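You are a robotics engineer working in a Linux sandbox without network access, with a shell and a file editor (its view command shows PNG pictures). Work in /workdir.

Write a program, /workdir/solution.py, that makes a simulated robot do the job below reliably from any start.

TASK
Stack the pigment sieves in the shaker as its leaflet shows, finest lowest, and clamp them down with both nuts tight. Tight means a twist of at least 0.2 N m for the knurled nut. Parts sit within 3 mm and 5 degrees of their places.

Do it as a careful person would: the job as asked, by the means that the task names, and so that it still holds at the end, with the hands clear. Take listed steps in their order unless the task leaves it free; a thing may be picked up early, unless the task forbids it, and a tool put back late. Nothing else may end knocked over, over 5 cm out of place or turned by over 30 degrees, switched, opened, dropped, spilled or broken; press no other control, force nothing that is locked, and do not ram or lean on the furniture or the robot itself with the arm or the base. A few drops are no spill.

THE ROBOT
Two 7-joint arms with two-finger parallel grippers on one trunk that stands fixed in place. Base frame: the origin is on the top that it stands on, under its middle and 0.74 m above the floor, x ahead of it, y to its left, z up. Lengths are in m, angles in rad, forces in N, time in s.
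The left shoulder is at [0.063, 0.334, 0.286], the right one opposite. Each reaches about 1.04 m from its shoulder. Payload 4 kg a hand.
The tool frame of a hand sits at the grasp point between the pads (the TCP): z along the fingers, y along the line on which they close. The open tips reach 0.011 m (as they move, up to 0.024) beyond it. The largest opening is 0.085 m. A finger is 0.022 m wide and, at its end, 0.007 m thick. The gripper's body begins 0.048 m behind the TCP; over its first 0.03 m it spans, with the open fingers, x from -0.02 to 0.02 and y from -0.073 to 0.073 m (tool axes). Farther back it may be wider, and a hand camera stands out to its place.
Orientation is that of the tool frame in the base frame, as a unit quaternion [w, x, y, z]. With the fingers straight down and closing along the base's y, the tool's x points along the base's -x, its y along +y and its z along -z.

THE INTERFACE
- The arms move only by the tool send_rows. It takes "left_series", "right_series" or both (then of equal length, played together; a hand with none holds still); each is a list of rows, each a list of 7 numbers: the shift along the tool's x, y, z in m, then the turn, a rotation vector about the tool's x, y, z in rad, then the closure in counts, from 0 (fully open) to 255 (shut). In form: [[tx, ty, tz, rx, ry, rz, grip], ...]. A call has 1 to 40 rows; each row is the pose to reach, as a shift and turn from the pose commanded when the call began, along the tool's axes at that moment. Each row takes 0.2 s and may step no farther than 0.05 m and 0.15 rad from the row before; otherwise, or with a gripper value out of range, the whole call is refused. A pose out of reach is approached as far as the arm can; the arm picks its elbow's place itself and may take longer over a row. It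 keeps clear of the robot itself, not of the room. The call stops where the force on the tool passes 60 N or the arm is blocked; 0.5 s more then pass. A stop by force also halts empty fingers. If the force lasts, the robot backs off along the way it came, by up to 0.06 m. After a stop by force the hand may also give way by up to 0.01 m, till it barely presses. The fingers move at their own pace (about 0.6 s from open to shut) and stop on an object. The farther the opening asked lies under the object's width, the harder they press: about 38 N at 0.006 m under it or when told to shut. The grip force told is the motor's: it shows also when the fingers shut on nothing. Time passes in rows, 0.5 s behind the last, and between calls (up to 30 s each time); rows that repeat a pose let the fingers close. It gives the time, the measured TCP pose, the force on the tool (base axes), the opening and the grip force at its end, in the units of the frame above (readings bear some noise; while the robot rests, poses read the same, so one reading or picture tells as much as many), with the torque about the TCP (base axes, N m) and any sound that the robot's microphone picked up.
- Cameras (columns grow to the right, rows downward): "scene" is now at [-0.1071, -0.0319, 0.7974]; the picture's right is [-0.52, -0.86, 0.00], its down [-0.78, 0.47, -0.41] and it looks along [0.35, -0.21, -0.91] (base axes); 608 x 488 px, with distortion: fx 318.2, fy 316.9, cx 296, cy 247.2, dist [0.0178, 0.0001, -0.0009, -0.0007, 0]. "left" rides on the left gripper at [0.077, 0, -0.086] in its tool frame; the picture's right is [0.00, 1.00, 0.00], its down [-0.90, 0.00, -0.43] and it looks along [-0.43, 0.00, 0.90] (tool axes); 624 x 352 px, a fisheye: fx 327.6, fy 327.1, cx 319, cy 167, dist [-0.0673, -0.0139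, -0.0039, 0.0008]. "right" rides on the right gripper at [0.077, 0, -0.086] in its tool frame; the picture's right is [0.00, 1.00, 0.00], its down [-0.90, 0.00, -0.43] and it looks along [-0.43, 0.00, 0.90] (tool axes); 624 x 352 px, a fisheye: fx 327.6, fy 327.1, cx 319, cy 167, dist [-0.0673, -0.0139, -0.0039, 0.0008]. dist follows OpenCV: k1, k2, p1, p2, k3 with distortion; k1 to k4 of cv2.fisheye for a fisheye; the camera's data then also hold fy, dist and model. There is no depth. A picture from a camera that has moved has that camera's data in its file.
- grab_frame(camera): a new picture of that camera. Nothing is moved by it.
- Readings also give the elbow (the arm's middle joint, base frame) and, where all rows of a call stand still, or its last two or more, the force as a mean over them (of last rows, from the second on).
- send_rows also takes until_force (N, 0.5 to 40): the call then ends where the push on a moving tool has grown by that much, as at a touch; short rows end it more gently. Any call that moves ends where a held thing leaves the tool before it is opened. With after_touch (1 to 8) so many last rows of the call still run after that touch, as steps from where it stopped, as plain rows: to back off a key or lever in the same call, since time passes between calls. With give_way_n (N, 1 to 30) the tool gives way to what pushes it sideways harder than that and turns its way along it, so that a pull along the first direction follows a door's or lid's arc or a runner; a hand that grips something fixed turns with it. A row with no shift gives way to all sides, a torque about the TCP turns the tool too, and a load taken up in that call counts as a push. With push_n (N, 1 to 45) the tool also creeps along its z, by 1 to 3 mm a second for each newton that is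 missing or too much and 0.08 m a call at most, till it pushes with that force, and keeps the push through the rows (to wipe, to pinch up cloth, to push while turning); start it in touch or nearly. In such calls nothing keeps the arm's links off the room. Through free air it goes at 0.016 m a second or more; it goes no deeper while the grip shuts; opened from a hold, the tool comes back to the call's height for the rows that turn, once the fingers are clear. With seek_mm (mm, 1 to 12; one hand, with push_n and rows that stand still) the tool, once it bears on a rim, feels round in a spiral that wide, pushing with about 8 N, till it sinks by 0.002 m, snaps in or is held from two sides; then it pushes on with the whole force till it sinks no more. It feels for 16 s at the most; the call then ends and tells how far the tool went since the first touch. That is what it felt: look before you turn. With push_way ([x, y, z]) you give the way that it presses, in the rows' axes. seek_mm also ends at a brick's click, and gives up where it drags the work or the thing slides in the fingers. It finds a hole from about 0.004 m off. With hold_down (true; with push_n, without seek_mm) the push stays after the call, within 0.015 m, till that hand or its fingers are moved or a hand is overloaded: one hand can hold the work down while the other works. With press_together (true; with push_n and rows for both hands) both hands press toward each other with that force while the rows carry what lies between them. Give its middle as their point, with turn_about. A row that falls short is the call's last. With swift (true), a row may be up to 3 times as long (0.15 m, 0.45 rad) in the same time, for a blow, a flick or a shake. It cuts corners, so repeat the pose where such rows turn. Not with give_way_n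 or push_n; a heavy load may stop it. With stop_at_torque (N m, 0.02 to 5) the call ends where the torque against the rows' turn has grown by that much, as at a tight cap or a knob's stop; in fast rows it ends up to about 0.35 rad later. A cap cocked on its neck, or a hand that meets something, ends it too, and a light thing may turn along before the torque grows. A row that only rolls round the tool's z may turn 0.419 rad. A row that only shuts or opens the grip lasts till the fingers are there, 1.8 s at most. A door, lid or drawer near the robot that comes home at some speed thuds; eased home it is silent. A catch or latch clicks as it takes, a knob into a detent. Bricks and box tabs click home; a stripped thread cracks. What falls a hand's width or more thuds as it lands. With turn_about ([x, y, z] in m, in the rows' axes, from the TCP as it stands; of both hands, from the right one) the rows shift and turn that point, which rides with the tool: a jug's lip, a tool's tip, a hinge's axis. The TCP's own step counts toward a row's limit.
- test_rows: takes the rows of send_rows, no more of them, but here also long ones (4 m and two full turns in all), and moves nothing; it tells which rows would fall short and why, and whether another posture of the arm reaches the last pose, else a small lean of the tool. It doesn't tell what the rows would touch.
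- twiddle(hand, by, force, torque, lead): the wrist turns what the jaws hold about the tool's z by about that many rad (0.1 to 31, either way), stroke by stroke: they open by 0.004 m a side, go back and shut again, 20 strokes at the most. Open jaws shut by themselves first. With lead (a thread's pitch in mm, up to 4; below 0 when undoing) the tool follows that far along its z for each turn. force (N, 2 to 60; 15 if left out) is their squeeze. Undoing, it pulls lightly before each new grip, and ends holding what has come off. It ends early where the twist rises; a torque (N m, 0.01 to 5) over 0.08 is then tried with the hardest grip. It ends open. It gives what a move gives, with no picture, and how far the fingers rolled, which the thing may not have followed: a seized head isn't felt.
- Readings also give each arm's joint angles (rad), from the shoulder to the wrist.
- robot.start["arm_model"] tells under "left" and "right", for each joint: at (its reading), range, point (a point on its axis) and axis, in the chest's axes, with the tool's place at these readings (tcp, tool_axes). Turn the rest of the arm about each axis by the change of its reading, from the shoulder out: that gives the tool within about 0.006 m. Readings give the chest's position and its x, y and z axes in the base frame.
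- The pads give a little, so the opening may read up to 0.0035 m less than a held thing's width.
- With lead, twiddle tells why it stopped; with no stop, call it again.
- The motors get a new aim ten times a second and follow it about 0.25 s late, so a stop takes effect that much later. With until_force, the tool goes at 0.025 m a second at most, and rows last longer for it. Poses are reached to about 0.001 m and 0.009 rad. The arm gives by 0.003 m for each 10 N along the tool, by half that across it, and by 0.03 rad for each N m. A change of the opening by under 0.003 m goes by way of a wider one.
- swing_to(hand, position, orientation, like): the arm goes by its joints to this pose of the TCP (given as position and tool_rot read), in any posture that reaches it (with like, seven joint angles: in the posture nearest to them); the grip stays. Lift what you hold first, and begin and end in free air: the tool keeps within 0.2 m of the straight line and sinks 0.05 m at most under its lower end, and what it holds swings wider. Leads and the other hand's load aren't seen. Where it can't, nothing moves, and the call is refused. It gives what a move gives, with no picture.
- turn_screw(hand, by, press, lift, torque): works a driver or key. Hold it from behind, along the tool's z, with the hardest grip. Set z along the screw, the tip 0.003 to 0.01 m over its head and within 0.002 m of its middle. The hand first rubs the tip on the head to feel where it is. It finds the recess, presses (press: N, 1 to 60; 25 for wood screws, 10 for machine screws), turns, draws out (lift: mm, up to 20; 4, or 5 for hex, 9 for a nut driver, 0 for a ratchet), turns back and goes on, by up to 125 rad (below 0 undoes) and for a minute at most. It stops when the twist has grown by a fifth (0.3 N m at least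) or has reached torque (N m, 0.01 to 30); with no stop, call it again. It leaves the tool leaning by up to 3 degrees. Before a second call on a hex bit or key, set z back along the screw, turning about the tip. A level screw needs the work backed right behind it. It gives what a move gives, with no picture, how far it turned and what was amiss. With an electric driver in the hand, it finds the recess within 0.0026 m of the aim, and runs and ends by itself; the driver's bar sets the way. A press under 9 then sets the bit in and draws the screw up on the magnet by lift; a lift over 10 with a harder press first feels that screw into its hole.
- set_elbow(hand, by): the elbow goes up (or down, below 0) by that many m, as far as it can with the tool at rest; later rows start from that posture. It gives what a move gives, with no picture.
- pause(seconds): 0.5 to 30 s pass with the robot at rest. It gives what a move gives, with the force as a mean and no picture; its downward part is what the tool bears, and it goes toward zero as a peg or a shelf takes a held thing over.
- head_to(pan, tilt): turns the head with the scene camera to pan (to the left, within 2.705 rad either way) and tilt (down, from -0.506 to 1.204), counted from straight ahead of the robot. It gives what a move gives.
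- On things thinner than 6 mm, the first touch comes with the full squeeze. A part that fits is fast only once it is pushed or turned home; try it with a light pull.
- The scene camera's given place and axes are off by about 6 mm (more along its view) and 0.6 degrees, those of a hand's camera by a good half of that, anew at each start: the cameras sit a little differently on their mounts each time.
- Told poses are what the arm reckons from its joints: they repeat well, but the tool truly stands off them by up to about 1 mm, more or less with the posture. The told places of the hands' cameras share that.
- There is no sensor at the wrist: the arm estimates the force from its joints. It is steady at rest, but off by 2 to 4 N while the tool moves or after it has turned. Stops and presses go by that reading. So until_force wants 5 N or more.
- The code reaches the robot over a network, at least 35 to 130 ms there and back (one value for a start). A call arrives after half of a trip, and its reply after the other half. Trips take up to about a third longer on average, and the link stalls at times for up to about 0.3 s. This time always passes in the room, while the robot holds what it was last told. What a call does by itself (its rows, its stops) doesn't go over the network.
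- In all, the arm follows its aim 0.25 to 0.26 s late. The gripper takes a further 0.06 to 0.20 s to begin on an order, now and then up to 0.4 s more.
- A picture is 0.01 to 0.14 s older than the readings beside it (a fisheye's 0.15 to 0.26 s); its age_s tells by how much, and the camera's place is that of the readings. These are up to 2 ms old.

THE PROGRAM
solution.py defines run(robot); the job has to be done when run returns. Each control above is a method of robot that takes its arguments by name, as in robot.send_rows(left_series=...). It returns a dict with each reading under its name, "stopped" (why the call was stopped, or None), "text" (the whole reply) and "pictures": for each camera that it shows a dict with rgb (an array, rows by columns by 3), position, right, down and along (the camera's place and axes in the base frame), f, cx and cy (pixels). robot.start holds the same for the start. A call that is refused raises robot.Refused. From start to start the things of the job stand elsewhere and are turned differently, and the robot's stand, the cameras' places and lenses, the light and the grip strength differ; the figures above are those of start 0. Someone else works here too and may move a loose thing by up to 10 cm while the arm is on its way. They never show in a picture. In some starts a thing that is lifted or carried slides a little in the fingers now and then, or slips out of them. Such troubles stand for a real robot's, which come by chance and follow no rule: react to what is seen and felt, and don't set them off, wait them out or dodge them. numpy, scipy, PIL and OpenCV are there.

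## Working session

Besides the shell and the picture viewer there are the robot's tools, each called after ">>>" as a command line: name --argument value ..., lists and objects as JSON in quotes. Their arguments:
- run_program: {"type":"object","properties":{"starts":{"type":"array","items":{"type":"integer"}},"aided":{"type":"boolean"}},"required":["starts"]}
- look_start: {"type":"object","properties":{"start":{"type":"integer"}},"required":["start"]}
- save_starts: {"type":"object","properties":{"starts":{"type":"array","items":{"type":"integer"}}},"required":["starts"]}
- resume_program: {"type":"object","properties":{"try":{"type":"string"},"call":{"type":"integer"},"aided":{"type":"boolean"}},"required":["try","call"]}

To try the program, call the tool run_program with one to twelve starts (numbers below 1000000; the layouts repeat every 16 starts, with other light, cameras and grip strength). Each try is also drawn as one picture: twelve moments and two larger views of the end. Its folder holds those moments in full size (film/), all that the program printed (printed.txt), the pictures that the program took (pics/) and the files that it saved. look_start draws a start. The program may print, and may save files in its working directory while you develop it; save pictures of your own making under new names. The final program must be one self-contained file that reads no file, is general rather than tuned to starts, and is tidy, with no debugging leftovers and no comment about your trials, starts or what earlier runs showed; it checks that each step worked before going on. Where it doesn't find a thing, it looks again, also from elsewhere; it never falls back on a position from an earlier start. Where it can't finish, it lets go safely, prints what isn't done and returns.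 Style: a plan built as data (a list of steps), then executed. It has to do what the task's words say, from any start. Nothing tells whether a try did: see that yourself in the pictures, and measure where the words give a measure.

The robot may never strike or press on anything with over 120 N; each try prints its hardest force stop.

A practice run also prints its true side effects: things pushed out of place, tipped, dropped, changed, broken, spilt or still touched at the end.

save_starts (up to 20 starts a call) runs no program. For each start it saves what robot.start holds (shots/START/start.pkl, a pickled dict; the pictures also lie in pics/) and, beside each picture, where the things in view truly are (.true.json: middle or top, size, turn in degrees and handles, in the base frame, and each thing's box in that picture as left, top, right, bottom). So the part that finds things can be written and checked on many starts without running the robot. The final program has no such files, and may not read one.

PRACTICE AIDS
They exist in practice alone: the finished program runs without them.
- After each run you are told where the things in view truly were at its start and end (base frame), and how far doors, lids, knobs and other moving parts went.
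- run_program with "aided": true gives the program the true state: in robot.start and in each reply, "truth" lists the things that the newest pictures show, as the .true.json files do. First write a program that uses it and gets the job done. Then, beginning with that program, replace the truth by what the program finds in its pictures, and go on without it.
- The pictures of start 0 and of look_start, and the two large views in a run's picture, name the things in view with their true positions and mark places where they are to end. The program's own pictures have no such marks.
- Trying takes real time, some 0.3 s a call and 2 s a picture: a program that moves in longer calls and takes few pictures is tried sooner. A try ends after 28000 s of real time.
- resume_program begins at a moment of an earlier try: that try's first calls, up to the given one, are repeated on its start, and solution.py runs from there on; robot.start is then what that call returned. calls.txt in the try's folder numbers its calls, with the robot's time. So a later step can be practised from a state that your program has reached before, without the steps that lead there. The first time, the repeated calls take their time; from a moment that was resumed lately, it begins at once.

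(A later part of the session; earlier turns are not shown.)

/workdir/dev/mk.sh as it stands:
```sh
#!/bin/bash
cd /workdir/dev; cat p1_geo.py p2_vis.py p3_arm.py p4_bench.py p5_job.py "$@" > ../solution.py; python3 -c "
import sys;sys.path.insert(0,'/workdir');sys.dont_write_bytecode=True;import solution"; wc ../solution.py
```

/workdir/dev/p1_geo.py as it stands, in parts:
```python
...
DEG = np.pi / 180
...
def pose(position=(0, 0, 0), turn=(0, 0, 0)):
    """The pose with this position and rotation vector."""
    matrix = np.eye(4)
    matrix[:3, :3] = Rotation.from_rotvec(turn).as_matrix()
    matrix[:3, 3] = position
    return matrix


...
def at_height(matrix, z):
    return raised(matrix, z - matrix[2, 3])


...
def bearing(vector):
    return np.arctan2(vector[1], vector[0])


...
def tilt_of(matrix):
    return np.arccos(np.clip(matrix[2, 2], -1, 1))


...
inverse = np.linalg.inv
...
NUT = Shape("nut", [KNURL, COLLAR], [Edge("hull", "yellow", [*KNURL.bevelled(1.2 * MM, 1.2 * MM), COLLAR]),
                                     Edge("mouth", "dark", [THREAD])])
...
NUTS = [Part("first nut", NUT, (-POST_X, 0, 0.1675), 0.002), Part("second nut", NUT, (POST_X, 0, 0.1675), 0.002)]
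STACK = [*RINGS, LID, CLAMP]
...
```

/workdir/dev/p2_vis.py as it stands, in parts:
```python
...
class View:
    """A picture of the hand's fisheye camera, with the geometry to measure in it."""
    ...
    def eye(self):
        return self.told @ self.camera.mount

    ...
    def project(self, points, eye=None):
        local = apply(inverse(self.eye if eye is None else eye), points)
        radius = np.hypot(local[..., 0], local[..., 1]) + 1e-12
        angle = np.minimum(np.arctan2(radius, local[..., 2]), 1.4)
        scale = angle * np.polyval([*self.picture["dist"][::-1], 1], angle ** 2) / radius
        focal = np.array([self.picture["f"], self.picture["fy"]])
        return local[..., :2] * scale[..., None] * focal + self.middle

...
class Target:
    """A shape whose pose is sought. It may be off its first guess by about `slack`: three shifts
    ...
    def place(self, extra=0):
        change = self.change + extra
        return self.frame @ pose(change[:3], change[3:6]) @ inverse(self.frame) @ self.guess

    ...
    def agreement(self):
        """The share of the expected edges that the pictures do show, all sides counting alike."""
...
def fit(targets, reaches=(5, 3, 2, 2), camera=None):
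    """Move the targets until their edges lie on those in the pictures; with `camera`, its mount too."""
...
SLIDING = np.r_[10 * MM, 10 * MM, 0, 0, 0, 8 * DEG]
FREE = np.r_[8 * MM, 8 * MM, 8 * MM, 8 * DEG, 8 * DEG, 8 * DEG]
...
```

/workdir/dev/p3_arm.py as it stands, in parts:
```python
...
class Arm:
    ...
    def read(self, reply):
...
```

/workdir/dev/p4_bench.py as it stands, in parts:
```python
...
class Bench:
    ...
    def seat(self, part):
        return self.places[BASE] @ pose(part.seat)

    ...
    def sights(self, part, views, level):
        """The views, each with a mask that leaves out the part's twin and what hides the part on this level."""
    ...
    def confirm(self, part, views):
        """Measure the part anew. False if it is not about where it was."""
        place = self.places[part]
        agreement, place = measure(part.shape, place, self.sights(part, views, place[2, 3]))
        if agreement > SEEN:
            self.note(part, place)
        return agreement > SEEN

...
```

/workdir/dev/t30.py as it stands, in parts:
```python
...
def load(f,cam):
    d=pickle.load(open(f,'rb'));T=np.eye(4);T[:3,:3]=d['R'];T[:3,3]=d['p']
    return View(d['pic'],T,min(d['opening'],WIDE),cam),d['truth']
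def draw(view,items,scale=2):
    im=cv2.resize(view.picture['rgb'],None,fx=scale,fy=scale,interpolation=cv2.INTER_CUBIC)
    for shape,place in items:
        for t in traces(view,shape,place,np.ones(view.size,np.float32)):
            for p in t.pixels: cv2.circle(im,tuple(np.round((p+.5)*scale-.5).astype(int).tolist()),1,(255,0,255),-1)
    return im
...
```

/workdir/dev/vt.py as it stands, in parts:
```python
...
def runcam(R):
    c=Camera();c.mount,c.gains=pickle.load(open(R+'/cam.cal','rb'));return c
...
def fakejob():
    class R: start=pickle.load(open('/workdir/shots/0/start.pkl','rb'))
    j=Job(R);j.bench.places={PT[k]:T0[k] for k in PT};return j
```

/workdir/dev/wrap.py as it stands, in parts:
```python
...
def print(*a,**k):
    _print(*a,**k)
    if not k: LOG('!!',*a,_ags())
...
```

>>> run_program --starts '[100,101,102,103,104,105,106,107,108,109]'

```text
start 100: the program ran to its end; ended at 1239 s after 383 calls; force stops 0; side effects: none; picture: runs/032_start100/film.png
truly, at the start (base frame, m): catch pan middle [0.206, -0.085, 0.026], turned 90.0 degrees; test sieve middle [0.321, -0.575, 0.026], turned 112.0 degrees; test sieve middle [0.261, -0.19, 0.026], turned 77.0 degrees; test sieve middle [0.241, -0.475, 0.026], turned 103.0 degrees; test sieve middle [0.336, -0.09, 0.026], turned 68.0 degrees; sieve cover middle [0.201, -0.575, 0.026], turned 90.0 degrees; clamp bar middle [0.416, -0.33, 0.023], turned 90.0 degrees; knurled nut middle [0.391, -0.474, 0.017], turned -90.0 degrees; knurled nut middle [0.391, -0.186, 0.017], turned -90.0 degrees; painting t-shirt middle [0.312, -0.774, 0.038], its own corners (two of the hem, then the upper outer ends) [[0.32, -0.854, 0.006], [0.308, -0.782, 0.005], [0.41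, -0.725, 0.005], [0.236, -0.829, 0.005]], the middle of its top edge [0.336, -0.687, 0.012], 20% lying open; basket middle [0.321, -0.778, 0.035], turned 0.0 degrees; sieve board middle [0.301, -0.33, 0.01], turned 90.0 degrees; sieve shaker base middle [0.271, -0.33, 0.094], turned 90.0 degrees; empty paint tube middle [0.211, 0.098, 0.045], turned 90.0 degrees; brass nozzle middle [0.211, 0.158, 0.029], turned 90.0 degrees
truly, at the end (base frame, m): catch pan middle [0.272, -0.329, 0.038], turned 89.0 degrees; test sieve middle [0.272, -0.329, 0.063], turned 89.0 degrees; test sieve middle [0.271, -0.33, 0.089], turned 89.0 degrees; test sieve middle [0.272, -0.33, 0.115], turned 89.0 degrees; test sieve middle [0.272, -0.331, 0.141], turned 89.0 degrees; sieve cover middle [0.272, -0.331, 0.168], turned 89.0 degrees; clamp bar middle [0.272, -0.331, 0.165], turned 90.0 degrees; knurled nut middle [0.271, -0.39, 0.176], turned 97.0 degrees; knurled nut middle [0.272, -0.27, 0.177], turned -62.0 degrees; sieve shaker base middle [0.272, -0.33, 0.094], turned 90.0 degrees; sieve board middle [0.301, -0.33, 0.01], turned 90.0 degrees; brass nozzle middle [0.211, 0.158, 0.029], turned 90.0 degrees; brass screw cap middle [0.206, 0.44, 0.008], turned -90.0 degrees; palm knob middle [0.211, 0.51, 0.012], turned -90.0 degrees
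Could not screw on the first nut: it slipped out of the fingers.
The sieves are stacked and clamped.

start 101: the program ran to its end; ended at 1227 s after 384 calls; force stops 0; side effects: none; picture: runs/032_start101/film.png
truly, at the start (base frame, m): catch pan middle [0.206, -0.085, 0.026], turned 90.0 degrees; test sieve middle [0.321, -0.575, 0.026], turned 112.0 degrees; test sieve middle [0.261, -0.19, 0.026], turned 77.0 degrees; test sieve middle [0.241, -0.475, 0.026], turned 103.0 degrees; test sieve middle [0.336, -0.09, 0.026], turned 68.0 degrees; sieve cover middle [0.201, -0.575, 0.026], turned 90.0 degrees; clamp bar middle [0.416, -0.33, 0.023], turned 90.0 degrees; knurled nut middle [0.391, -0.474, 0.017], turned -90.0 degrees; knurled nut middle [0.391, -0.186, 0.017], turned -90.0 degrees; painting t-shirt middle [0.312, -0.774, 0.038], its own corners (two of the hem, then the upper outer ends) [[0.32, -0.854, 0.006], [0.309, -0.782, 0.005], [0.41, -0.725, 0.005], [0.236, -0.829, 0.005]], the middle of its top edge [0.336, -0.686, 0.012], 20% lying open; basket middle [0.321, -0.778, 0.035], turned 0.0 degrees; sieve shaker base middle [0.271, -0.33, 0.094], turned 90.0 degrees; sieve board middle [0.301, -0.33, 0.01], turned 90.0 degrees; empty paint tube middle [0.211, 0.098, 0.045], turned 90.0 degrees; brass nozzle middle [0.211, 0.158, 0.029], turned 90.0 degrees
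truly, at the end (base frame, m): catch pan middle [0.271, -0.33, 0.038], turned 89.0 degrees; test sieve middle [0.272, -0.33, 0.063], turned 89.0 degrees; test sieve middle [0.273, -0.33, 0.089], turned 89.0 degrees; test sieve middle [0.272, -0.33, 0.115], turned 90.0 degrees; test sieve middle [0.273, -0.33, 0.141], turned 89.0 degrees; sieve cover middle [0.273, -0.33, 0.168], turned 90.0 degrees; clamp bar middle [0.272, -0.33, 0.165], turned 90.0 degrees; knurled nut middle [0.271, -0.39, 0.176], turned 128.0 degrees; knurled nut middle [0.271, -0.27, 0.177], turned -61.0 degrees; sieve shaker base middle [0.271, -0.33, 0.094], turned 90.0 degrees; sieve board middle [0.301, -0.33, 0.01], turned 90.0 degrees; brass nozzle middle [0.211, 0.158, 0.029], turned 90.0 degrees; brass screw cap middle [0.206, 0.44, 0.008], turned -90.0 degrees
Could not fit the 250 um sieve: the fingers missed the 250 um sieve.
The sieves are stacked and clamped.

start 102: the program ran to its end; ended at 1624 s after 598 calls; force stops 0; side effects: none; picture: runs/032_start102/film.png
truly, at the start (base frame, m): catch pan middle [0.206, -0.085, 0.026], turned 90.0 degrees; test sieve middle [0.321, -0.575, 0.026], turned 112.0 degrees; test sieve middle [0.261, -0.19, 0.026], turned 77.0 degrees; test sieve middle [0.241, -0.475, 0.026], turned 103.0 degrees; test sieve middle [0.336, -0.09, 0.026], turned 68.0 degrees; sieve cover middle [0.201, -0.575, 0.026], turned 90.0 degrees; clamp bar middle [0.416, -0.33, 0.023], turned 90.0 degrees; knurled nut middle [0.391, -0.474, 0.017], turned -90.0 degrees; knurled nut middle [0.391, -0.186, 0.017], turned -90.0 degrees; painting t-shirt middle [0.312, -0.774, 0.038], its own corners (two of the hem, then the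 upper outer ends) [[0.32, -0.854, 0.006], [0.308, -0.782, 0.005], [0.41, -0.725, 0.005], [0.236, -0.829, 0.005]], the middle of its top edge [0.336, -0.687, 0.012], 20% lying open; basket middle [0.321, -0.778, 0.035], turned 0.0 degrees; sieve board middle [0.301, -0.33, 0.01], turned 90.0 degrees; sieve shaker base middle [0.271, -0.33, 0.094], turned 90.0 degrees; empty paint tube middle [0.211, 0.098, 0.045], turned 90.0 degrees
truly, at the end (base frame, m): catch pan middle [0.271, -0.33, 0.038], turned 89.0 degrees; test sieve middle [0.271, -0.329, 0.064], turned 88.0 degrees; test sieve middle [0.271, -0.329, 0.09], turned 92.0 degrees; test sieve middle [0.271, -0.328, 0.116], turned 89.0 degrees; test sieve middle [0.27, -0.329, 0.142], turned 91.0 degrees; sieve cover middle [0.271, -0.328, 0.169], turned 90.0 degrees; clamp bar middle [0.271, -0.328, 0.166], turned 90.0 degrees; knurled nut middle [0.271, -0.389, 0.179], turned 6.0 degrees; knurled nut middle [0.271, -0.269, 0.177], turned 156.0 degrees; sieve shaker base middle [0.271, -0.329, 0.094], turned 90.0 degrees; sieve board middle [0.301, -0.33, 0.01], turned 90.0 degrees; brass nozzle middle [0.211, 0.158, 0.029], turned 90.0 degrees; brass screw cap middle [0.206, 0.44, 0.008], turned -90.0 degrees; palm knob middle [0.211, 0.51, 0.012], turned -90.0 degrees; empty paint tube middle [0.211, 0.098, 0.045], turned 90.0 degrees
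Could not fit the 125 um sieve: the fingers met something.
Could not screw on the second nut: the second nut binds on its post.
Could not screw on the second nut: the second nut binds on its post.
Could not screw on the second nut: the second nut binds on its post.
Could not screw on the second nut: the second nut binds on its post.
Could not screw on the second nut: the second nut binds on its post.
Could not screw on the second nut: the second nut binds on its post.
Could not screw on the second nut: the second nut binds on its post.
Could not screw on the second nut: the second nut binds on its post.
Not done: screw on the second nut; bring the first nut to bear; tighten the first nut; bring the second nut to bear; tighten the second nut; feel that the first nut is still tight; look the clamp over.

start 103: the program ran to its end; ended at 1008 s after 345 calls; force stops 0; side effects: none; picture: runs/032_start103/film.png
truly, at the start (base frame, m): catch pan middle [0.206, -0.085, 0.026], turned 90.0 degrees; test sieve middle [0.321, -0.575, 0.026], turned 112.0 degrees; test sieve middle [0.261, -0.19, 0.026], turned 77.0 degrees; test sieve middle [0.241, -0.475, 0.026], turned 103.0 degrees; test sieve middle [0.336, -0.09, 0.026], turned 68.0 degrees; sieve cover middle [0.201, -0.575, 0.026], turned 90.0 degrees; clamp bar middle [0.416, -0.33, 0.023], turned 90.0 degrees; knurled nut middle [0.391, -0.474, 0.017], turned -90.0 degrees; knurled nut middle [0.391, -0.186, 0.017], turned -90.0 degrees; painting t-shirt middle [0.312, -0.774, 0.038], its own corners (two of the hem, then the upper outer ends) [[0.32, -0.854, 0.006], [0.308, -0.782, 0.005], [0.41, -0.725, 0.005], [0.236, -0.829, 0.005]], the middle of its top edge [0.336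, -0.687, 0.012], 20% lying open; basket middle [0.321, -0.778, 0.035], turned 0.0 degrees; sieve shaker base middle [0.271, -0.33, 0.094], turned 90.0 degrees; sieve board middle [0.301, -0.33, 0.01], turned 90.0 degrees; empty paint tube middle [0.211, 0.098, 0.045], turned 90.0 degrees
truly, at the end (base frame, m): catch pan middle [0.271, -0.33, 0.037], turned 89.0 degrees; test sieve middle [0.272, -0.329, 0.063], turned 86.0 degrees; test sieve middle [0.272, -0.33, 0.089], turned 90.0 degrees; test sieve middle [0.271, -0.33, 0.115], turned 88.0 degrees; test sieve middle [0.272, -0.331, 0.141], turned 89.0 degrees; sieve cover middle [0.272, -0.331, 0.168], turned 90.0 degrees; clamp bar middle [0.272, -0.33, 0.165], turned 90.0 degrees; knurled nut middle [0.271, -0.39, 0.176], turned 94.0 degrees; knurled nut middle [0.271, -0.27, 0.177], turned -70.0 degrees; sieve shaker base middle [0.271, -0.33, 0.094], turned 90.0 degrees; sieve board middle [0.301, -0.33, 0.01], turned 90.0 degrees; brass nozzle middle [0.211, 0.158, 0.029], turned 90.0 degrees; brass screw cap middle [0.206, 0.44, 0.008], turned -90.0 degrees; palm knob middle [0.211, 0.51, 0.012], turned -90.0 degrees
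Could not fit the 1000 um sieve: it slipped out of the fingers.
The sieves are stacked and clamped.

start 104: the program ran to its end; ended at 1260 s after 400 calls; force stops 0; side effects: none; picture: runs/032_start104/film.png
truly, at the start (base frame, m): catch pan middle [0.206, -0.085, 0.026], turned 90.0 degrees; test sieve middle [0.321, -0.575, 0.026], turned 112.0 degrees; test sieve middle [0.261, -0.19, 0.026], turned 77.0 degrees; test sieve middle [0.241, -0.475, 0.026], turned 103.0 degrees; test sieve middle [0.336, -0.09, 0.026], turned 68.0 degrees; sieve cover middle [0.201, -0.575, 0.026], turned 90.0 degrees; clamp bar middle [0.416, -0.33, 0.023], turned 90.0 degrees; knurled nut middle [0.391, -0.474, 0.017], turned -90.0 degrees; knurled nut middle [0.391, -0.186, 0.017], turned -90.0 degrees; sieve shaker base middle [0.271, -0.33, 0.094], turned 90.0 degrees; sieve board middle [0.301, -0.33, 0.01], turned 90.0 degrees; painting t-shirt middle [0.312, -0.774, 0.038], its own corners (two of the hem, then the upper outer ends) [[0.32, -0.854, 0.006], [0.308, -0.782, 0.005], [0.41, -0.725, 0.005], [0.236, -0.829, 0.005]], the middle of its top edge [0.336, -0.687, 0.012], 20% lying open; empty paint tube middle [0.211, 0.098, 0.045], turned 90.0 degrees; basket middle [0.321, -0.778, 0.035], turned 0.0 degrees
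truly, at the end (base frame, m): catch pan middle [0.272, -0.329, 0.038], turned 89.0 degrees; test sieve middle [0.271, -0.329, 0.063], turned 91.0 degrees; test sieve middle [0.271, -0.33, 0.089], turned 89.0 degrees; test sieve middle [0.272, -0.33, 0.115], turned 89.0 degrees; test sieve middle [0.272, -0.33, 0.141], turned 87.0 degrees; sieve cover middle [0.272, -0.331, 0.168], turned 91.0 degrees; clamp bar middle [0.272, -0.33, 0.165], turned 90.0 degrees; knurled nut middle [0.271, -0.39, 0.176], turned 125.0 degrees; knurled nut middle [0.272, -0.27, 0.177], turned -61.0 degrees; sieve shaker base middle [0.271, -0.33, 0.094], turned 90.0 degrees; sieve board middle [0.301, -0.33, 0.01], turned 90.0 degrees; brass nozzle middle [0.211, 0.158, 0.029], turned 90.0 degrees; brass screw cap middle [0.206, 0.44, 0.008], turned -90.0 degrees; palm knob middle [0.211, 0.51, 0.012], turned -90.0 degrees; leaflet middle [-0.115, -0.343, 0.133], turned 91.0 degrees
Could not screw on the first nut: the first nut does not sit right in the fingers.
The sieves are stacked and clamped.

start 105: the program ran to its end; ended at 955 s after 318 calls; force stops 0; side effects: none; picture: runs/032_start105/film.png
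truly, at the start (base frame, m): catch pan middle [0.206, -0.085, 0.026], turned 90.0 degrees; test sieve middle [0.321, -0.575, 0.026], turned 112.0 degrees; test sieve middle [0.261, -0.19, 0.026], turned 77.0 degrees; test sieve middle [0.241, -0.475, 0.026], turned 103.0 degrees; test sieve middle [0.336, -0.09, 0.026], turned 68.0 degrees; sieve cover middle [0.201, -0.575, 0.026], turned 90.0 degrees; clamp bar middle [0.416, -0.33, 0.023], turned 90.0 degrees; knurled nut middle [0.391, -0.474, 0.017], turned -90.0 degrees; knurled nut middle [0.391, -0.186, 0.017], turned -90.0 degrees; painting t-shirt middle [0.312, -0.774, 0.038], its own corners (two of the hem, then the upper outer ends) [[0.32, -0.854, 0.006], [0.308, -0.782, 0.005], [0.41, -0.725, 0.005], [0.236, -0.829, 0.005]], the middle of its top edge [0.336, -0.687, 0.012], 20% lying open; basket middle [0.321, -0.778, 0.035], turned 0.0 degrees; sieve shaker base middle [0.271, -0.33, 0.094], turned 90.0 degrees; sieve board middle [0.301, -0.33, 0.01], turned 90.0 degrees; empty paint tube middle [0.211, 0.098, 0.045], turned 90.0 degrees
truly, at the end (base frame, m): catch pan middle [0.272, -0.33, 0.037], turned 89.0 degrees; test sieve middle [0.271, -0.33, 0.063], turned 89.0 degrees; test sieve middle [0.272, -0.33, 0.089], turned 90.0 degrees; test sieve middle [0.271, -0.331, 0.115], turned 90.0 degrees; test sieve middle [0.271, -0.33, 0.141], turned 88.0 degrees; sieve cover middle [0.272, -0.331, 0.168], turned 90.0 degrees; clamp bar middle [0.272, -0.331, 0.165], turned 90.0 degrees; knurled nut middle [0.271, -0.39, 0.176], turned 98.0 degrees; knurled nut middle [0.271, -0.27, 0.177], turned -59.0 degrees; sieve shaker base middle [0.271, -0.33, 0.094], turned 90.0 degrees; sieve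 board middle [0.301, -0.33, 0.01], turned 90.0 degrees; brass nozzle middle [0.211, 0.158, 0.029], turned 90.0 degrees; brass screw cap middle [0.206, 0.44, 0.008], turned -90.0 degrees; palm knob middle [0.211, 0.51, 0.012], turned -90.0 degrees; leaflet middle [-0.112, -0.326, 0.133], turned 93.0 degrees
The sieves are stacked and clamped.

start 106: the program ran to its end; ended at 1415 s after 532 calls; force stops 0; side effects: none; picture: runs/032_start106/film.png
truly, at the start (base frame, m): catch pan middle [0.206, -0.085, 0.026], turned 90.0 degrees; test sieve middle [0.321, -0.575, 0.026], turned 112.0 degrees; test sieve middle [0.261, -0.19, 0.026], turned 77.0 degrees; test sieve middle [0.241, -0.475, 0.026], turned 103.0 degrees; test sieve middle [0.336, -0.09, 0.026], turned 68.0 degrees; sieve cover middle [0.201, -0.575, 0.026], turned 90.0 degrees; clamp bar middle [0.416, -0.33, 0.023], turned 90.0 degrees; knurled nut middle [0.391, -0.474, 0.017], turned -90.0 degrees; knurled nut middle [0.391, -0.186, 0.017], turned -90.0 degrees; painting t-shirt middle [0.312, -0.774, 0.038], its own corners (two of the hem, then the upper outer ends) [[0.32, -0.854, 0.006], [0.308, -0.782, 0.005], [0.41, -0.725, 0.005], [0.236, -0.829, 0.005]], the middle of its top edge [0.336, -0.687, 0.012], 20% lying open; basket middle [0.321, -0.778, 0.035], turned 0.0 degrees; sieve board middle [0.301, -0.33, 0.01], turned 90.0 degrees; sieve shaker base middle [0.271, -0.33, 0.094], turned 90.0 degrees; empty paint tube middle [0.211, 0.098, 0.045], turned 90.0 degrees
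truly, at the end (base frame, m): catch pan middle [0.271, -0.331, 0.037], turned 90.0 degrees; test sieve middle [0.271, -0.33, 0.063], turned 89.0 degrees; test sieve middle [0.271, -0.331, 0.089], turned 91.0 degrees; test sieve middle [0.271, -0.331, 0.115], turned 90.0 degrees; test sieve middle [0.272, -0.331, 0.141], turned 89.0 degrees; sieve cover middle [0.272, -0.331, 0.168], turned 89.0 degrees; clamp bar middle [0.272, -0.33, 0.165], turned 90.0 degrees; knurled nut middle [0.271, -0.39, 0.176], turned 97.0 degrees; knurled nut middle [0.271, -0.27, 0.177], turned -84.0 degrees; sieve shaker base middle [0.271, -0.33, 0.094], turned 90.0 degrees; sieve board middle [0.301, -0.33, 0.01], turned 90.0 degrees; brass nozzle middle [0.211, 0.158, 0.029], turned 90.0 degrees; brass screw cap middle [0.206, 0.44, 0.008], turned -90.0 degrees; palm knob middle [0.211, 0.51, 0.012], turned -90.0 degrees; empty paint tube middle [0.211, 0.098, 0.045], turned 90.0 degrees
Could not fit the 500 um sieve: it slipped out of the fingers.
Could not fit the 500 um sieve: it slipped out of the fingers.
Could not screw on the second nut: it slipped out of the fingers.
Could not screw on the second nut: the second nut does not stay put.
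Could not screw on the second nut: the second nut does not stay put.
The sieves are stacked and clamped.

start 107: the program ran to its end; ended at 953 s after 316 calls; force stops 0; side effects: none; picture: runs/032_start107/film.png
truly, at the start (base frame, m): catch pan middle [0.206, -0.085, 0.026], turned 90.0 degrees; test sieve middle [0.321, -0.575, 0.026], turned 112.0 degrees; test sieve middle [0.261, -0.19, 0.026], turned 77.0 degrees; test sieve middle [0.241, -0.475, 0.026], turned 103.0 degrees; test sieve middle [0.336, -0.09, 0.026], turned 68.0 degrees; sieve cover middle [0.201, -0.575, 0.026], turned 90.0 degrees; clamp bar middle [0.416, -0.33, 0.023], turned 90.0 degrees; knurled nut middle [0.391, -0.474, 0.017], turned -90.0 degrees; knurled nut middle [0.391, -0.186, 0.017], turned -90.0 degrees; sieve shaker base middle [0.271, -0.33, 0.094], turned 90.0 degrees; sieve board middle [0.301, -0.33, 0.01], turned 90.0 degrees; painting t-shirt middle [0.312, -0.774, 0.038], its own corners (two of the hem, then the upper outer ends) [[0.32, -0.854, 0.006], [0.308, -0.782, 0.005], [0.41, -0.725, 0.005], [0.236, -0.829, 0.005]], the middle of its top edge [0.336, -0.687, 0.012], 20% lying open; basket middle [0.321, -0.778, 0.035], turned 0.0 degrees; empty paint tube middle [0.211, 0.098, 0.045], turned 90.0 degrees
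truly, at the end (base frame, m): catch pan middle [0.271, -0.33, 0.038], turned 90.0 degrees; test sieve middle [0.271, -0.33, 0.063], turned 90.0 degrees; test sieve middle [0.271, -0.331, 0.089], turned 90.0 degrees; test sieve middle [0.271, -0.33, 0.115], turned 89.0 degrees; test sieve middle [0.271, -0.331, 0.141], turned 89.0 degrees; sieve cover middle [0.271, -0.332, 0.168], turned 90.0 degrees; clamp bar middle [0.272, -0.331, 0.165], turned 90.0 degrees; knurled nut middle [0.27, -0.39, 0.176], turned 99.0 degrees; knurled nut middle [0.271, -0.27, 0.177], turned -62.0 degrees; sieve shaker base middle [0.271, -0.33, 0.094], turned 90.0 degrees; sieve board middle [0.301, -0.33, 0.01], turned 90.0 degrees; brass nozzle middle [0.211, 0.158, 0.029], turned 90.0 degrees; brass screw cap middle [0.206, 0.44, 0.008], turned -90.0 degrees; palm knob middle [0.211, 0.51, 0.012], turned -90.0 degrees
The sieves are stacked and clamped.

start 108: the program ran to its end; ended at 909 s after 304 calls; force stops 0; side effects: none; picture: runs/032_start108/film.png
truly, at the start (base frame, m): catch pan middle [0.206, -0.085, 0.026], turned 90.0 degrees; test sieve middle [0.321, -0.575, 0.026], turned 112.0 degrees; test sieve middle [0.261, -0.19, 0.026], turned 77.0 degrees; test sieve middle [0.241, -0.475, 0.026], turned 103.0 degrees; test sieve middle [0.336, -0.09, 0.026], turned 68.0 degrees; sieve cover middle [0.201, -0.575, 0.026], turned 90.0 degrees; clamp bar middle [0.416, -0.33, 0.023], turned 90.0 degrees; knurled nut middle [0.391, -0.474, 0.017], turned -90.0 degrees; knurled nut middle [0.391, -0.186, 0.017], turned -90.0 degrees; painting t-shirt middle [0.312, -0.774, 0.038], its own corners (two of the hem, then the upper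 outer ends) [[0.32, -0.854, 0.006], [0.308, -0.782, 0.005], [0.41, -0.725, 0.005], [0.236, -0.829, 0.005]], the middle of its top edge [0.336, -0.687, 0.012], 20% lying open; basket middle [0.321, -0.778, 0.035], turned 0.0 degrees; empty paint tube middle [0.211, 0.098, 0.045], turned 90.0 degrees; sieve shaker base middle [0.271, -0.33, 0.094], turned 90.0 degrees
truly, at the end (base frame, m): catch pan middle [0.271, -0.33, 0.037], turned 89.0 degrees; test sieve middle [0.271, -0.33, 0.063], turned 91.0 degrees; test sieve middle [0.271, -0.331, 0.089], turned 92.0 degrees; test sieve middle [0.271, -0.331, 0.115], turned 89.0 degrees; test sieve middle [0.271, -0.331, 0.141], turned 88.0 degrees; sieve cover middle [0.272, -0.331, 0.168], turned 90.0 degrees; clamp bar middle [0.272, -0.331, 0.165], turned 90.0 degrees; knurled nut middle [0.271, -0.39, 0.176], turned 107.0 degrees; knurled nut middle [0.271, -0.27, 0.177], turned -58.0 degrees; sieve shaker base middle [0.271, -0.33, 0.094], turned 90.0 degrees; sieve board middle [0.301, -0.33, 0.01], turned 90.0 degrees; brass nozzle middle [0.211, 0.158, 0.029], turned 90.0 degrees; brass screw cap middle [0.206, 0.44, 0.008], turned -90.0 degrees; palm knob middle [0.211, 0.51, 0.012], turned -90.0 degrees; empty paint tube middle [0.211, 0.098, 0.045], turned 90.0 degrees
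The sieves are stacked and clamped.

start 109: the program ran to its end; ended at 968 s after 338 calls; force stops 0; side effects: none; picture: runs/032_start109/film.png
truly, at the start (base frame, m): catch pan middle [0.206, -0.085, 0.026], turned 90.0 degrees; test sieve middle [0.321, -0.575, 0.026], turned 112.0 degrees; test sieve middle [0.261, -0.19, 0.026], turned 77.0 degrees; test sieve middle [0.241, -0.475, 0.026], turned 103.0 degrees; test sieve middle [0.336, -0.09, 0.026], turned 68.0 degrees; sieve cover middle [0.201, -0.575, 0.026], turned 90.0 degrees; clamp bar middle [0.416, -0.33, 0.023], turned 90.0 degrees; knurled nut middle [0.391, -0.474, 0.017], turned -90.0 degrees; knurled nut middle [0.391, -0.186, 0.017], turned -90.0 degrees; sieve board middle [0.301, -0.33, 0.01], turned 90.0 degrees; sieve shaker base middle [0.271, -0.33, 0.094], turned 90.0 degrees; empty paint tube middle [0.211, 0.098, 0.045], turned 90.0 degrees; painting t-shirt middle [0.312, -0.774, 0.038], its own corners (two of the hem, then the upper outer ends) [[0.32, -0.854, 0.006], [0.308, -0.782, 0.005], [0.41, -0.725, 0.005], [0.236, -0.829, 0.005]], the middle of its top edge [0.336, -0.687, 0.012], 20% lying open; basket middle [0.321, -0.778, 0.035], turned 0.0 degrees; brass nozzle middle [0.211, 0.158, 0.029], turned 90.0 degrees
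truly, at the end (base frame, m): catch pan middle [0.272, -0.329, 0.038], turned 89.0 degrees; test sieve middle [0.272, -0.33, 0.063], turned 92.0 degrees; test sieve middle [0.273, -0.331, 0.089], turned 90.0 degrees; test sieve middle [0.273, -0.331, 0.115], turned 90.0 degrees; test sieve middle [0.272, -0.331, 0.141], turned 88.0 degrees; sieve cover middle [0.273, -0.33, 0.168], turned 90.0 degrees; clamp bar middle [0.272, -0.33, 0.165], turned 90.0 degrees; knurled nut middle [0.272, -0.389, 0.176], turned 98.0 degrees; knurled nut middle [0.272, -0.269, 0.177], turned -62.0 degrees; sieve shaker base middle [0.272, -0.329, 0.094], turned 90.0 degrees; sieve board middle [0.301, -0.33, 0.01], turned 90.0 degrees; brass nozzle middle [0.211, 0.158, 0.029], turned 90.0 degrees; brass screw cap middle [0.206, 0.44, 0.008], turned -90.0 degrees; palm knob middle [0.211, 0.51, 0.012], turned -90.0 degrees
Could not screw on the first nut: it slipped out of the fingers.
The sieves are stacked and clamped.
```

View /workdir/runs/032_start102/film.png

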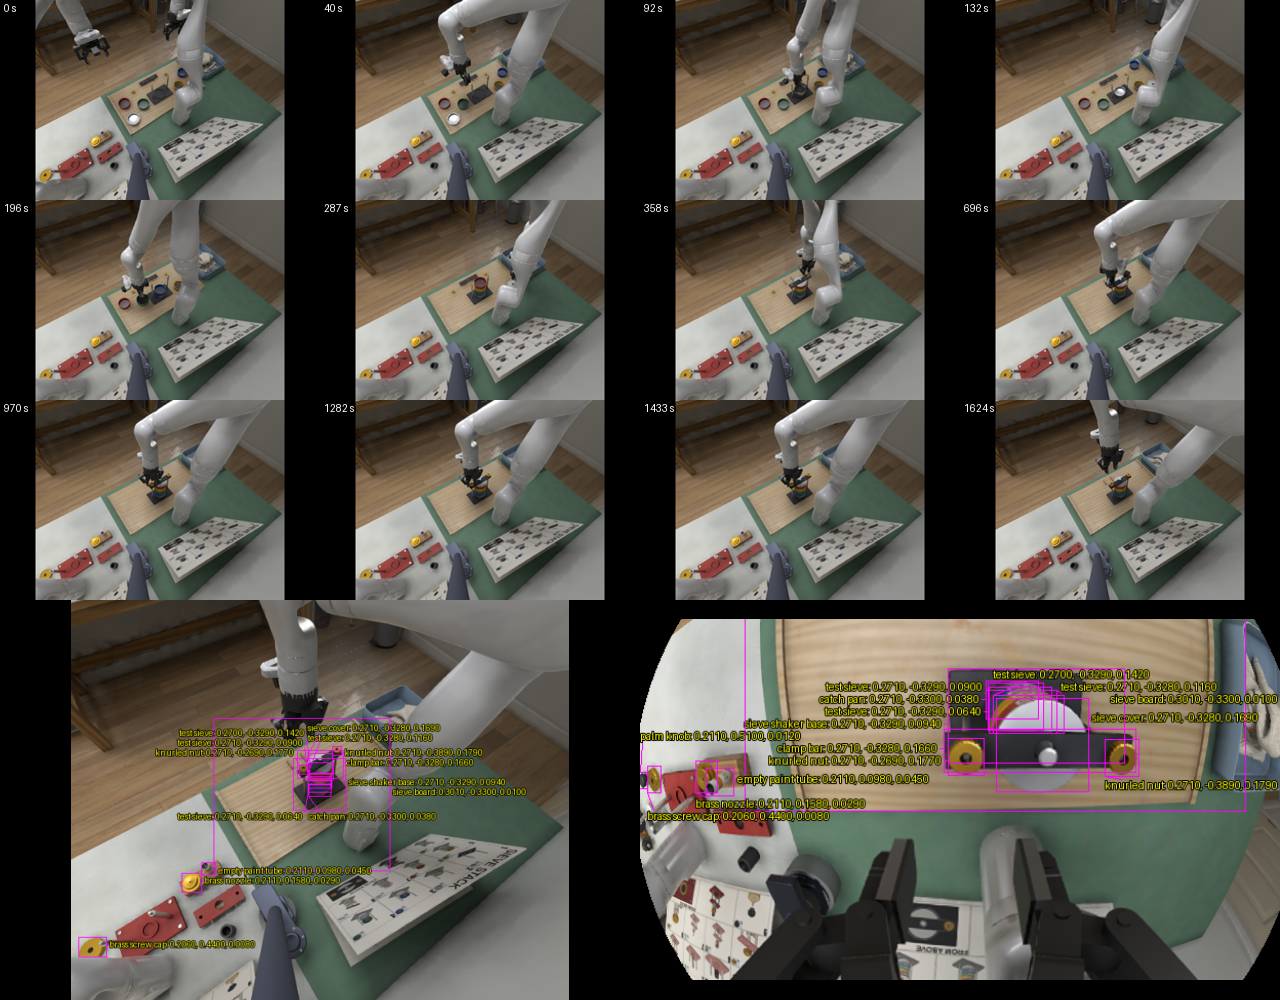

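```bash
cd /workdir; cp solution.py dev/final_032.py; ls runs/032_start102 | head; grep -n twiddle runs/032_start102/calls.txt | head -12 | cut -c1-300; sed -n 1,3p runs/032_start102/calls.txt | cut -c1-200
```

```text
calls.txt
film
film.png
pics
printed.txt
solution.py
221:221 444.4 s twiddle
228:228 517.5 s twiddle
260:260 621.5 s twiddle
267:267 695.8 s twiddle
274:274 725.6 s twiddle
281:281 765.7 s twiddle
288:288 787.5 s twiddle
295:295 807.2 s twiddle
303:303 828.7 s twiddle
310:310 848.4 s twiddle
317:317 867.7 s twiddle
324:324 888.5 s twiddle
1 4.6 s send_rows
2 5.9 s send_rows
3 13.7 s swing_to
```

```bash
cd /workdir/dev && ./mk.sh wrap.py
```

```text
 1384  8112 68330 ../solution.py
```

>>> run_program --starts '[102,106]' --aided true

```text
start 102: the program ran to its end; ended at 1077 s after 349 calls; force stops 0; side effects: none; picture: runs/033_start102/film.png
truly, at the start (base frame, m): catch pan middle [0.206, -0.085, 0.026], turned 90.0 degrees; test sieve middle [0.321, -0.575, 0.026], turned 112.0 degrees; test sieve middle [0.261, -0.19, 0.026], turned 77.0 degrees; test sieve middle [0.241, -0.475, 0.026], turned 103.0 degrees; test sieve middle [0.336, -0.09, 0.026], turned 68.0 degrees; sieve cover middle [0.201, -0.575, 0.026], turned 90.0 degrees; clamp bar middle [0.416, -0.33, 0.023], turned 90.0 degrees; knurled nut middle [0.391, -0.474, 0.017], turned -90.0 degrees; knurled nut middle [0.391, -0.186, 0.017], turned -90.0 degrees; painting t-shirt middle [0.312, -0.774, 0.038], its own corners (two of the hem, then the upper outer ends) [[0.32, -0.854, 0.006], [0.308, -0.782, 0.005], [0.41, -0.725, 0.005], [0.236, -0.829, 0.005]], the middle of its top edge [0.336, -0.687, 0.012], 20% lying open; basket middle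 [0.321, -0.778, 0.035], turned 0.0 degrees; sieve board middle [0.301, -0.33, 0.01], turned 90.0 degrees; sieve shaker base middle [0.271, -0.33, 0.094], turned 90.0 degrees; empty paint tube middle [0.211, 0.098, 0.045], turned 90.0 degrees
truly, at the end (base frame, m): catch pan middle [0.272, -0.33, 0.038], turned 90.0 degrees; test sieve middle [0.272, -0.33, 0.063], turned 89.0 degrees; test sieve middle [0.272, -0.33, 0.089], turned 91.0 degrees; test sieve middle [0.272, -0.33, 0.115], turned 89.0 degrees; test sieve middle [0.272, -0.33, 0.141], turned 90.0 degrees; sieve cover middle [0.272, -0.331, 0.168], turned 89.0 degrees; clamp bar middle [0.272, -0.33, 0.165], turned 90.0 degrees; knurled nut middle [0.271, -0.39, 0.176], turned 127.0 degrees; knurled nut middle [0.271, -0.27, 0.177], turned -61.0 degrees; sieve shaker base middle [0.271, -0.33, 0.094], turned 90.0 degrees; sieve board middle [0.301, -0.33, 0.01], turned 90.0 degrees; brass nozzle middle [0.211, 0.158, 0.029], turned 90.0 degrees; brass screw cap middle [0.206, 0.44, 0.008], turned -90.0 degrees; palm knob middle [0.211, 0.51, 0.012], turned -90.0 degrees
The sieves are stacked and clamped.

start 106: the program ran to its end; ended at 1005 s after 343 calls; force stops 0; side effects: none; picture: runs/033_start106/film.png
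truly, at the start (base frame, m): catch pan middle [0.206, -0.085, 0.026], turned 90.0 degrees; test sieve middle [0.321, -0.575, 0.026], turned 112.0 degrees; test sieve middle [0.261, -0.19, 0.026], turned 77.0 degrees; test sieve middle [0.241, -0.475, 0.026], turned 103.0 degrees; test sieve middle [0.336, -0.09, 0.026], turned 68.0 degrees; sieve cover middle [0.201, -0.575, 0.026], turned 90.0 degrees; clamp bar middle [0.416, -0.33, 0.023], turned 90.0 degrees; knurled nut middle [0.391, -0.474, 0.017], turned -90.0 degrees; knurled nut middle [0.391, -0.186, 0.017], turned -90.0 degrees; painting t-shirt middle [0.312, -0.774, 0.038], its own corners (two of the hem, then the upper outer ends) [[0.32, -0.854, 0.006], [0.308, -0.782, 0.005], [0.41, -0.725, 0.005], [0.236, -0.829, 0.005]], the middle of its top edge [0.336, -0.687, 0.012], 20% lying open; basket middle [0.321, -0.778, 0.035], turned 0.0 degrees; sieve board middle [0.301, -0.33, 0.01], turned 90.0 degrees; sieve shaker base middle [0.271, -0.33, 0.094], turned 90.0 degrees; empty paint tube middle [0.211, 0.098, 0.045], turned 90.0 degrees
truly, at the end (base frame, m): catch pan middle [0.271, -0.33, 0.037], turned 89.0 degrees; test sieve middle [0.272, -0.33, 0.063], turned 89.0 degrees; test sieve middle [0.272, -0.331, 0.089], turned 90.0 degrees; test sieve middle [0.272, -0.33, 0.115], turned 89.0 degrees; test sieve middle [0.272, -0.331, 0.141], turned 89.0 degrees; sieve cover middle [0.273, -0.331, 0.168], turned 94.0 degrees; clamp bar middle [0.272, -0.331, 0.165], turned 90.0 degrees; knurled nut middle [0.271, -0.39, 0.176], turned 96.0 degrees; knurled nut middle [0.271, -0.27, 0.177], turned -61.0 degrees; sieve shaker base middle [0.271, -0.33, 0.094], turned 90.0 degrees;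 sieve board middle [0.301, -0.33, 0.01], turned 90.0 degrees; brass nozzle middle [0.211, 0.158, 0.029], turned 90.0 degrees; brass screw cap middle [0.206, 0.44, 0.008], turned -90.0 degrees; palm knob middle [0.211, 0.51, 0.012], turned -90.0 degrees; empty paint tube middle [0.211, 0.098, 0.045], turned 90.0 degrees
Could not fit the 500 um sieve: it slipped out of the fingers.
The sieves are stacked and clamped.
```

```bash
cd /workdir/dev && cat vt.py; ls ../runs/032_start102/pics | wc -l; ls ../runs/032_start102/pics | head -12; cat ../runs/032_start102/pics/$(ls ../runs/032_start102/pics | grep right.json | sed -n 3p); grep -c grab ../runs/032_start102/calls.txt; sed -n 250,283p ../runs/032_start102/calls.txt | tr '\n' ';'
```

```text
exec(''.join(open('/workdir/dev/'+f).read() for f in 'p1_geo.py p2_vis.py p3_arm.py p4_bench.py p5_job.py'.split()))
import pickle,glob,time,sys
from mont import mont
np.set_printoptions(precision=2,suppress=True,linewidth=200)
def loadv(f,cam):
    d=pickle.load(open(f,'rb'));H=np.eye(4);H[:3,:3]=d['R'];H[:3,3]=d['p']
    v=View(d['pic'],H,min(.085,d.get('opening',.085)),cam);v.truth=d.get('truth');v.name=f.split('/')[-1][:-4];v.opening=d.get('opening',.085);return v
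def runcam(R):
    c=Camera();c.mount,c.gains=pickle.load(open(R+'/cam.cal','rb'));return c
def draw(view,items=(),S=2,clear=None,box=None,bodies=()):
    im=cv2.resize(view.picture['rgb'][...,::-1],None,fx=S,fy=S,interpolation=cv2.INTER_CUBIC)
    P=lambda p:tuple(np.round((p+.5)*S-.5).astype(int).tolist())
    for b in bodies: cv2.polylines(im,[np.round((view.project(view.hull(b))+.5)*S-.5).astype(np.int32)],True,(255,0,255),1)
    for it in items:
        sh,pl=it[:2]
        for t in traces(view,sh,pl,it[2] if len(it)>2 else view.clear()):
            if not len(t.points): continue
            o,w=edge_offsets(view,t,3)
            for p,oo,ww in zip(t.pixels,o,w): cv2.circle(im,P(p),0 if S<3 else 1,(0,255,0) if ww>.5 and abs(oo)<1.3 else (255,0,255),-1)
    if box: im=im[box[1]*S:box[3]*S,box[0]*S:box[2]*S].copy()
    cv2.putText(im,getattr(view,'name',''),(3,12),0,.45,(0,255,255),1)
    return im
PT=dict(zip('base pan blue green yellow red cover bar nutR nutL'.split(),[BASE,*STACK,*NUTS]));SH={k:p.shape for k,p in PT.items()}
XY=dict(pan=[.206,-.085],blue=[.321,-.575],green=[.261,-.19],yellow=[.241,-.475],red=[.336,-.09],cover=[0.201,-0.575],bar=[.416,-.33],nutL=[.391,-.186],nutR=[.391,-.474],base=[.271,-.33])
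T0={k:pose([*XY[k],.019 if k=='bar' else .009],[0,0,np.pi/2]) for k in XY}
def bodies(k,T): return [apply(T,s.corners()) for s in SH[k].solids]
def mv(M): return np.r_[M[:3,3],turn_of(M)]*1000
def fakejob():
    class R: start=pickle.load(open('/workdir/shots/0/start.pkl','rb'))
    j=Job(R);j.bench.places={PT[k]:T0[k] for k in PT};return j
202
000_left.json
000_left.png
000_right.json
000_right.png
000_scene.json
000_scene.png
009_right.json
009_right.png
011_right.json
011_right.png
015_right.json
015_right.png
{"position": [0.4368, -0.3357, 0.3865], "right": [-0.0013, -1.0, -0.0028], "down": [-0.9026, -0.0, 0.4305], "along": [-0.4305, 0.003, -0.9026], "f": 327.6, "cx": 319.0, "cy": 167.0, "fy": 327.1, "dist": [-0.0673, -0.0139, -0.0039, 0.0008], "model": "fisheye", "age_s": 0.186}98
250 550.8 s send_rows;251 551.9 s send_rows;252 553.1 s pause;253 553.1 s grab_frame;254 553.9 s send_rows;255 555.0 s send_rows;256 556.2 s pause;257 556.2 s grab_frame;258 558.4 s send_rows;259 559.9 s send_rows;260 621.5 s twiddle;261 622.8 s send_rows;262 629.2 s send_rows;263 630.3 s pause;264 630.4 s grab_frame;265 632.5 s send_rows;266 634.1 s send_rows;267 695.8 s twiddle;268 697.1 s send_rows;269 703.7 s send_rows;270 704.8 s pause;271 704.9 s grab_frame;272 706.9 s send_rows;273 708.4 s send_rows;274 725.6 s twiddle;275 726.8 s send_rows;276 729.1 s send_rows;277 730.3 s pause;278 730.3 s grab_frame;279 732.5 s send_rows;280 734.0 s send_rows;281 765.7 s twiddle;282 766.9 s send_rows;283 770.9 s send_rows;
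```

```bash
cd /workdir/dev && cat >> vt.py <<'E'
import json
def loadp(R,n,cam,ref,opening):
    """a picture of an unlogged run; ref = a pkl of the same start"""
    d=pickle.load(open(ref,'rb'));H=np.eye(4);H[:3,:3]=d['R'];H[:3,3]=d['p']
    C=lambda p:pose(p['position'],Rotation.from_matrix(np.column_stack([p['right'],p['down'],p['along']])).as_rotvec())
    p=json.load(open(f'{R}/pics/{n:03d}_right.json'));p['rgb']=cv2.imread(f'{R}/pics/{n:03d}_right.png')[...,::-1].copy()
    v=View(p,C(p)@inverse(C(d['pic']))@H,opening,cam);v.name=str(n);return v
def picnums(R): return sorted(int(f.split('/')[-1][:3]) for f in glob.glob(R+'/pics/*_right.png'))
S=lambda T:None if T is None else (np.round(T[:3,3]*1e3,1).tolist(),round(bearing(T[:3,0])/DEG),round(tilt_of(T)/DEG))
E
cat > t38.py <<'E'
exec(open('vt.py').read())
R='../runs/032_start102';R2='../runs/033_start102';cam=runcam(R2);ref=sorted(glob.glob(R2+'/*.pkl'))[0]
j=fakejob();b=j.bench
for p in STACK+NUTS: b.places[p]=b.seat(p);b.fitted.add(p)
ims=[]
ns=[n for n in picnums(R) if 240<n<330];print(ns)
for n in ns:
    v=loadp(R,n,cam,ref,.04);z=v.hand[2,3]-.05-.027-.0015
    b.places[NUTS[1]]=at_height(b.seat(NUTS[1]),z)
    print(n,S(v.hand),'believed',round(z*1e3,1),b.confirm(NUTS[1],[v]),S(b.places[NUTS[1]]))
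E
python3 t38.py
```

```text
[246, 251, 259, 267, 271, 278, 282, 289, 293, 301, 309, 316, 325]
246 ([269.5, -390.1, 254.1], 0, 180) believed 175.6 False ([271.0, -270.0, 175.6], 90, 0)
251 ([269.4, -390.2, 255.2], -1, 180) believed 176.7 False ([271.0, -270.0, 176.7], 90, 0)
259 ([269.8, -389.4, 252.0], 0, 180) believed 173.5 False ([271.0, -270.0, 173.5], 90, 0)
267 ([268.6, -390.0, 249.7], 0, 180) believed 171.2 False ([271.0, -270.0, 171.2], 90, 0)
271 ([390.8, -186.3, 111.6], 0, 180) believed 33.1 False ([271.0, -270.0, 33.1], 90, 0)
278 ([390.5, -186.2, 71.3], 0, 180) believed -7.2 False ([271.0, -270.0, -7.2], 90, 0)
282 ([269.3, -269.7, 226.9], 0, 180) believed 148.4 False ([271.0, -270.0, 148.4], 90, 0)
289 ([270.0, -269.9, 254.2], 0, 180) believed 175.7 True ([271.0, -270.4, 175.7], 90, 0)
293 ([269.9, -269.7, 254.9], 0, 180) believed 176.4 True ([271.2, -270.4, 176.4], 90, 0)
301 ([270.7, -270.1, 252.3], 0, 180) believed 173.8 True ([271.5, -270.5, 173.8], 90, 0)
309 ([270.7, -270.3, 249.1], 0, 180) believed 170.6 True ([274.8, -270.5, 175.2], 90, 5)
316 ([270.8, -269.6, 252.4], -1, 180) believed 173.9 True ([273.7, -270.2, 173.9], 90, 0)
325 ([270.4, -270.1, 252.1], 0, 180) believed 173.6 True ([273.6, -270.4, 173.6], 90, 0)
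```

```bash
cd /workdir/dev && cat mont.py; cat >> t38.py <<'E'
for n,z in ((301,.1738),(309,.1706),(316,.170)):
    v=loadp(R,n,cam,ref,.04);P=at_height(b.seat(NUTS[1]),z);s=b.sights(NUTS[1],[v],z)
    t=Target(NUT,P,SLIDING*[1,1,1,1,1,0],s);fit([t],(7,4,3,2));f=Target(NUT,t.place(),FREE*[1,1,1,1,1,0],s);fit([f],(9,7,5,4,3,2))
    print(n,t.agreement(),S(t.place()),f.agreement(),S(f.place()))
    c=np.round(v.project(P[:3,3][None])[0]).astype(int);box=(c[0]-45,c[1]-45,c[0]+45,c[1]+45)
    ims+=[draw(v,[(NUT,t.place(),s[0][1])],4,box=box)]
cv2.imwrite('n102.png',np.hstack(ims))
E
python3 t38.py | tail -3
```

```text
import sys,pickle,cv2,numpy as np
def load(f):
    if f.endswith('.pkl'):
        d=pickle.load(open(f,'rb'));return d['pic']['rgb'][...,::-1].copy()
    return cv2.imread(f)
def mont(ims,cols=2,scale=1):
    h=max(i.shape[0] for i in ims);w=max(i.shape[1] for i in ims)
    rows=-(-len(ims)//cols);M=np.zeros((rows*h,cols*w,3),np.uint8)
    for k,i in enumerate(ims): M[k//cols*h:k//cols*h+i.shape[0],k%cols*w:k%cols*w+i.shape[1]]=i
    return cv2.resize(M,None,fx=scale,fy=scale,interpolation=cv2.INTER_CUBIC if scale>1 else cv2.INTER_AREA)
if __name__=='__main__':
    out,cols,scale=sys.argv[1],int(sys.argv[2]),float(sys.argv[3])
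    ims=[]
    for f in sys.argv[4:]:
        i=load(f);cv2.putText(i,f.split('/')[-1][:-4],(3,12),0,0.45,(0,255,255),1);ims.append(i)
    cv2.imwrite(out,mont(ims,cols,scale))
301 0.8955223880597017 ([271.5, -270.5, 173.8], 90, 0) 0.9705882352941176 ([274.0, -270.7, 177.2], 90, 5)
309 0.8208955223880599 ([271.9, -270.4, 170.6], 90, 0) 0.9411764705882352 ([274.8, -270.5, 175.1], 90, 5)
316 0.9090909090909092 ([271.7, -270.1, 170.0], 90, 0) 1.0 ([274.4, -269.9, 173.8], 90, 5)
```

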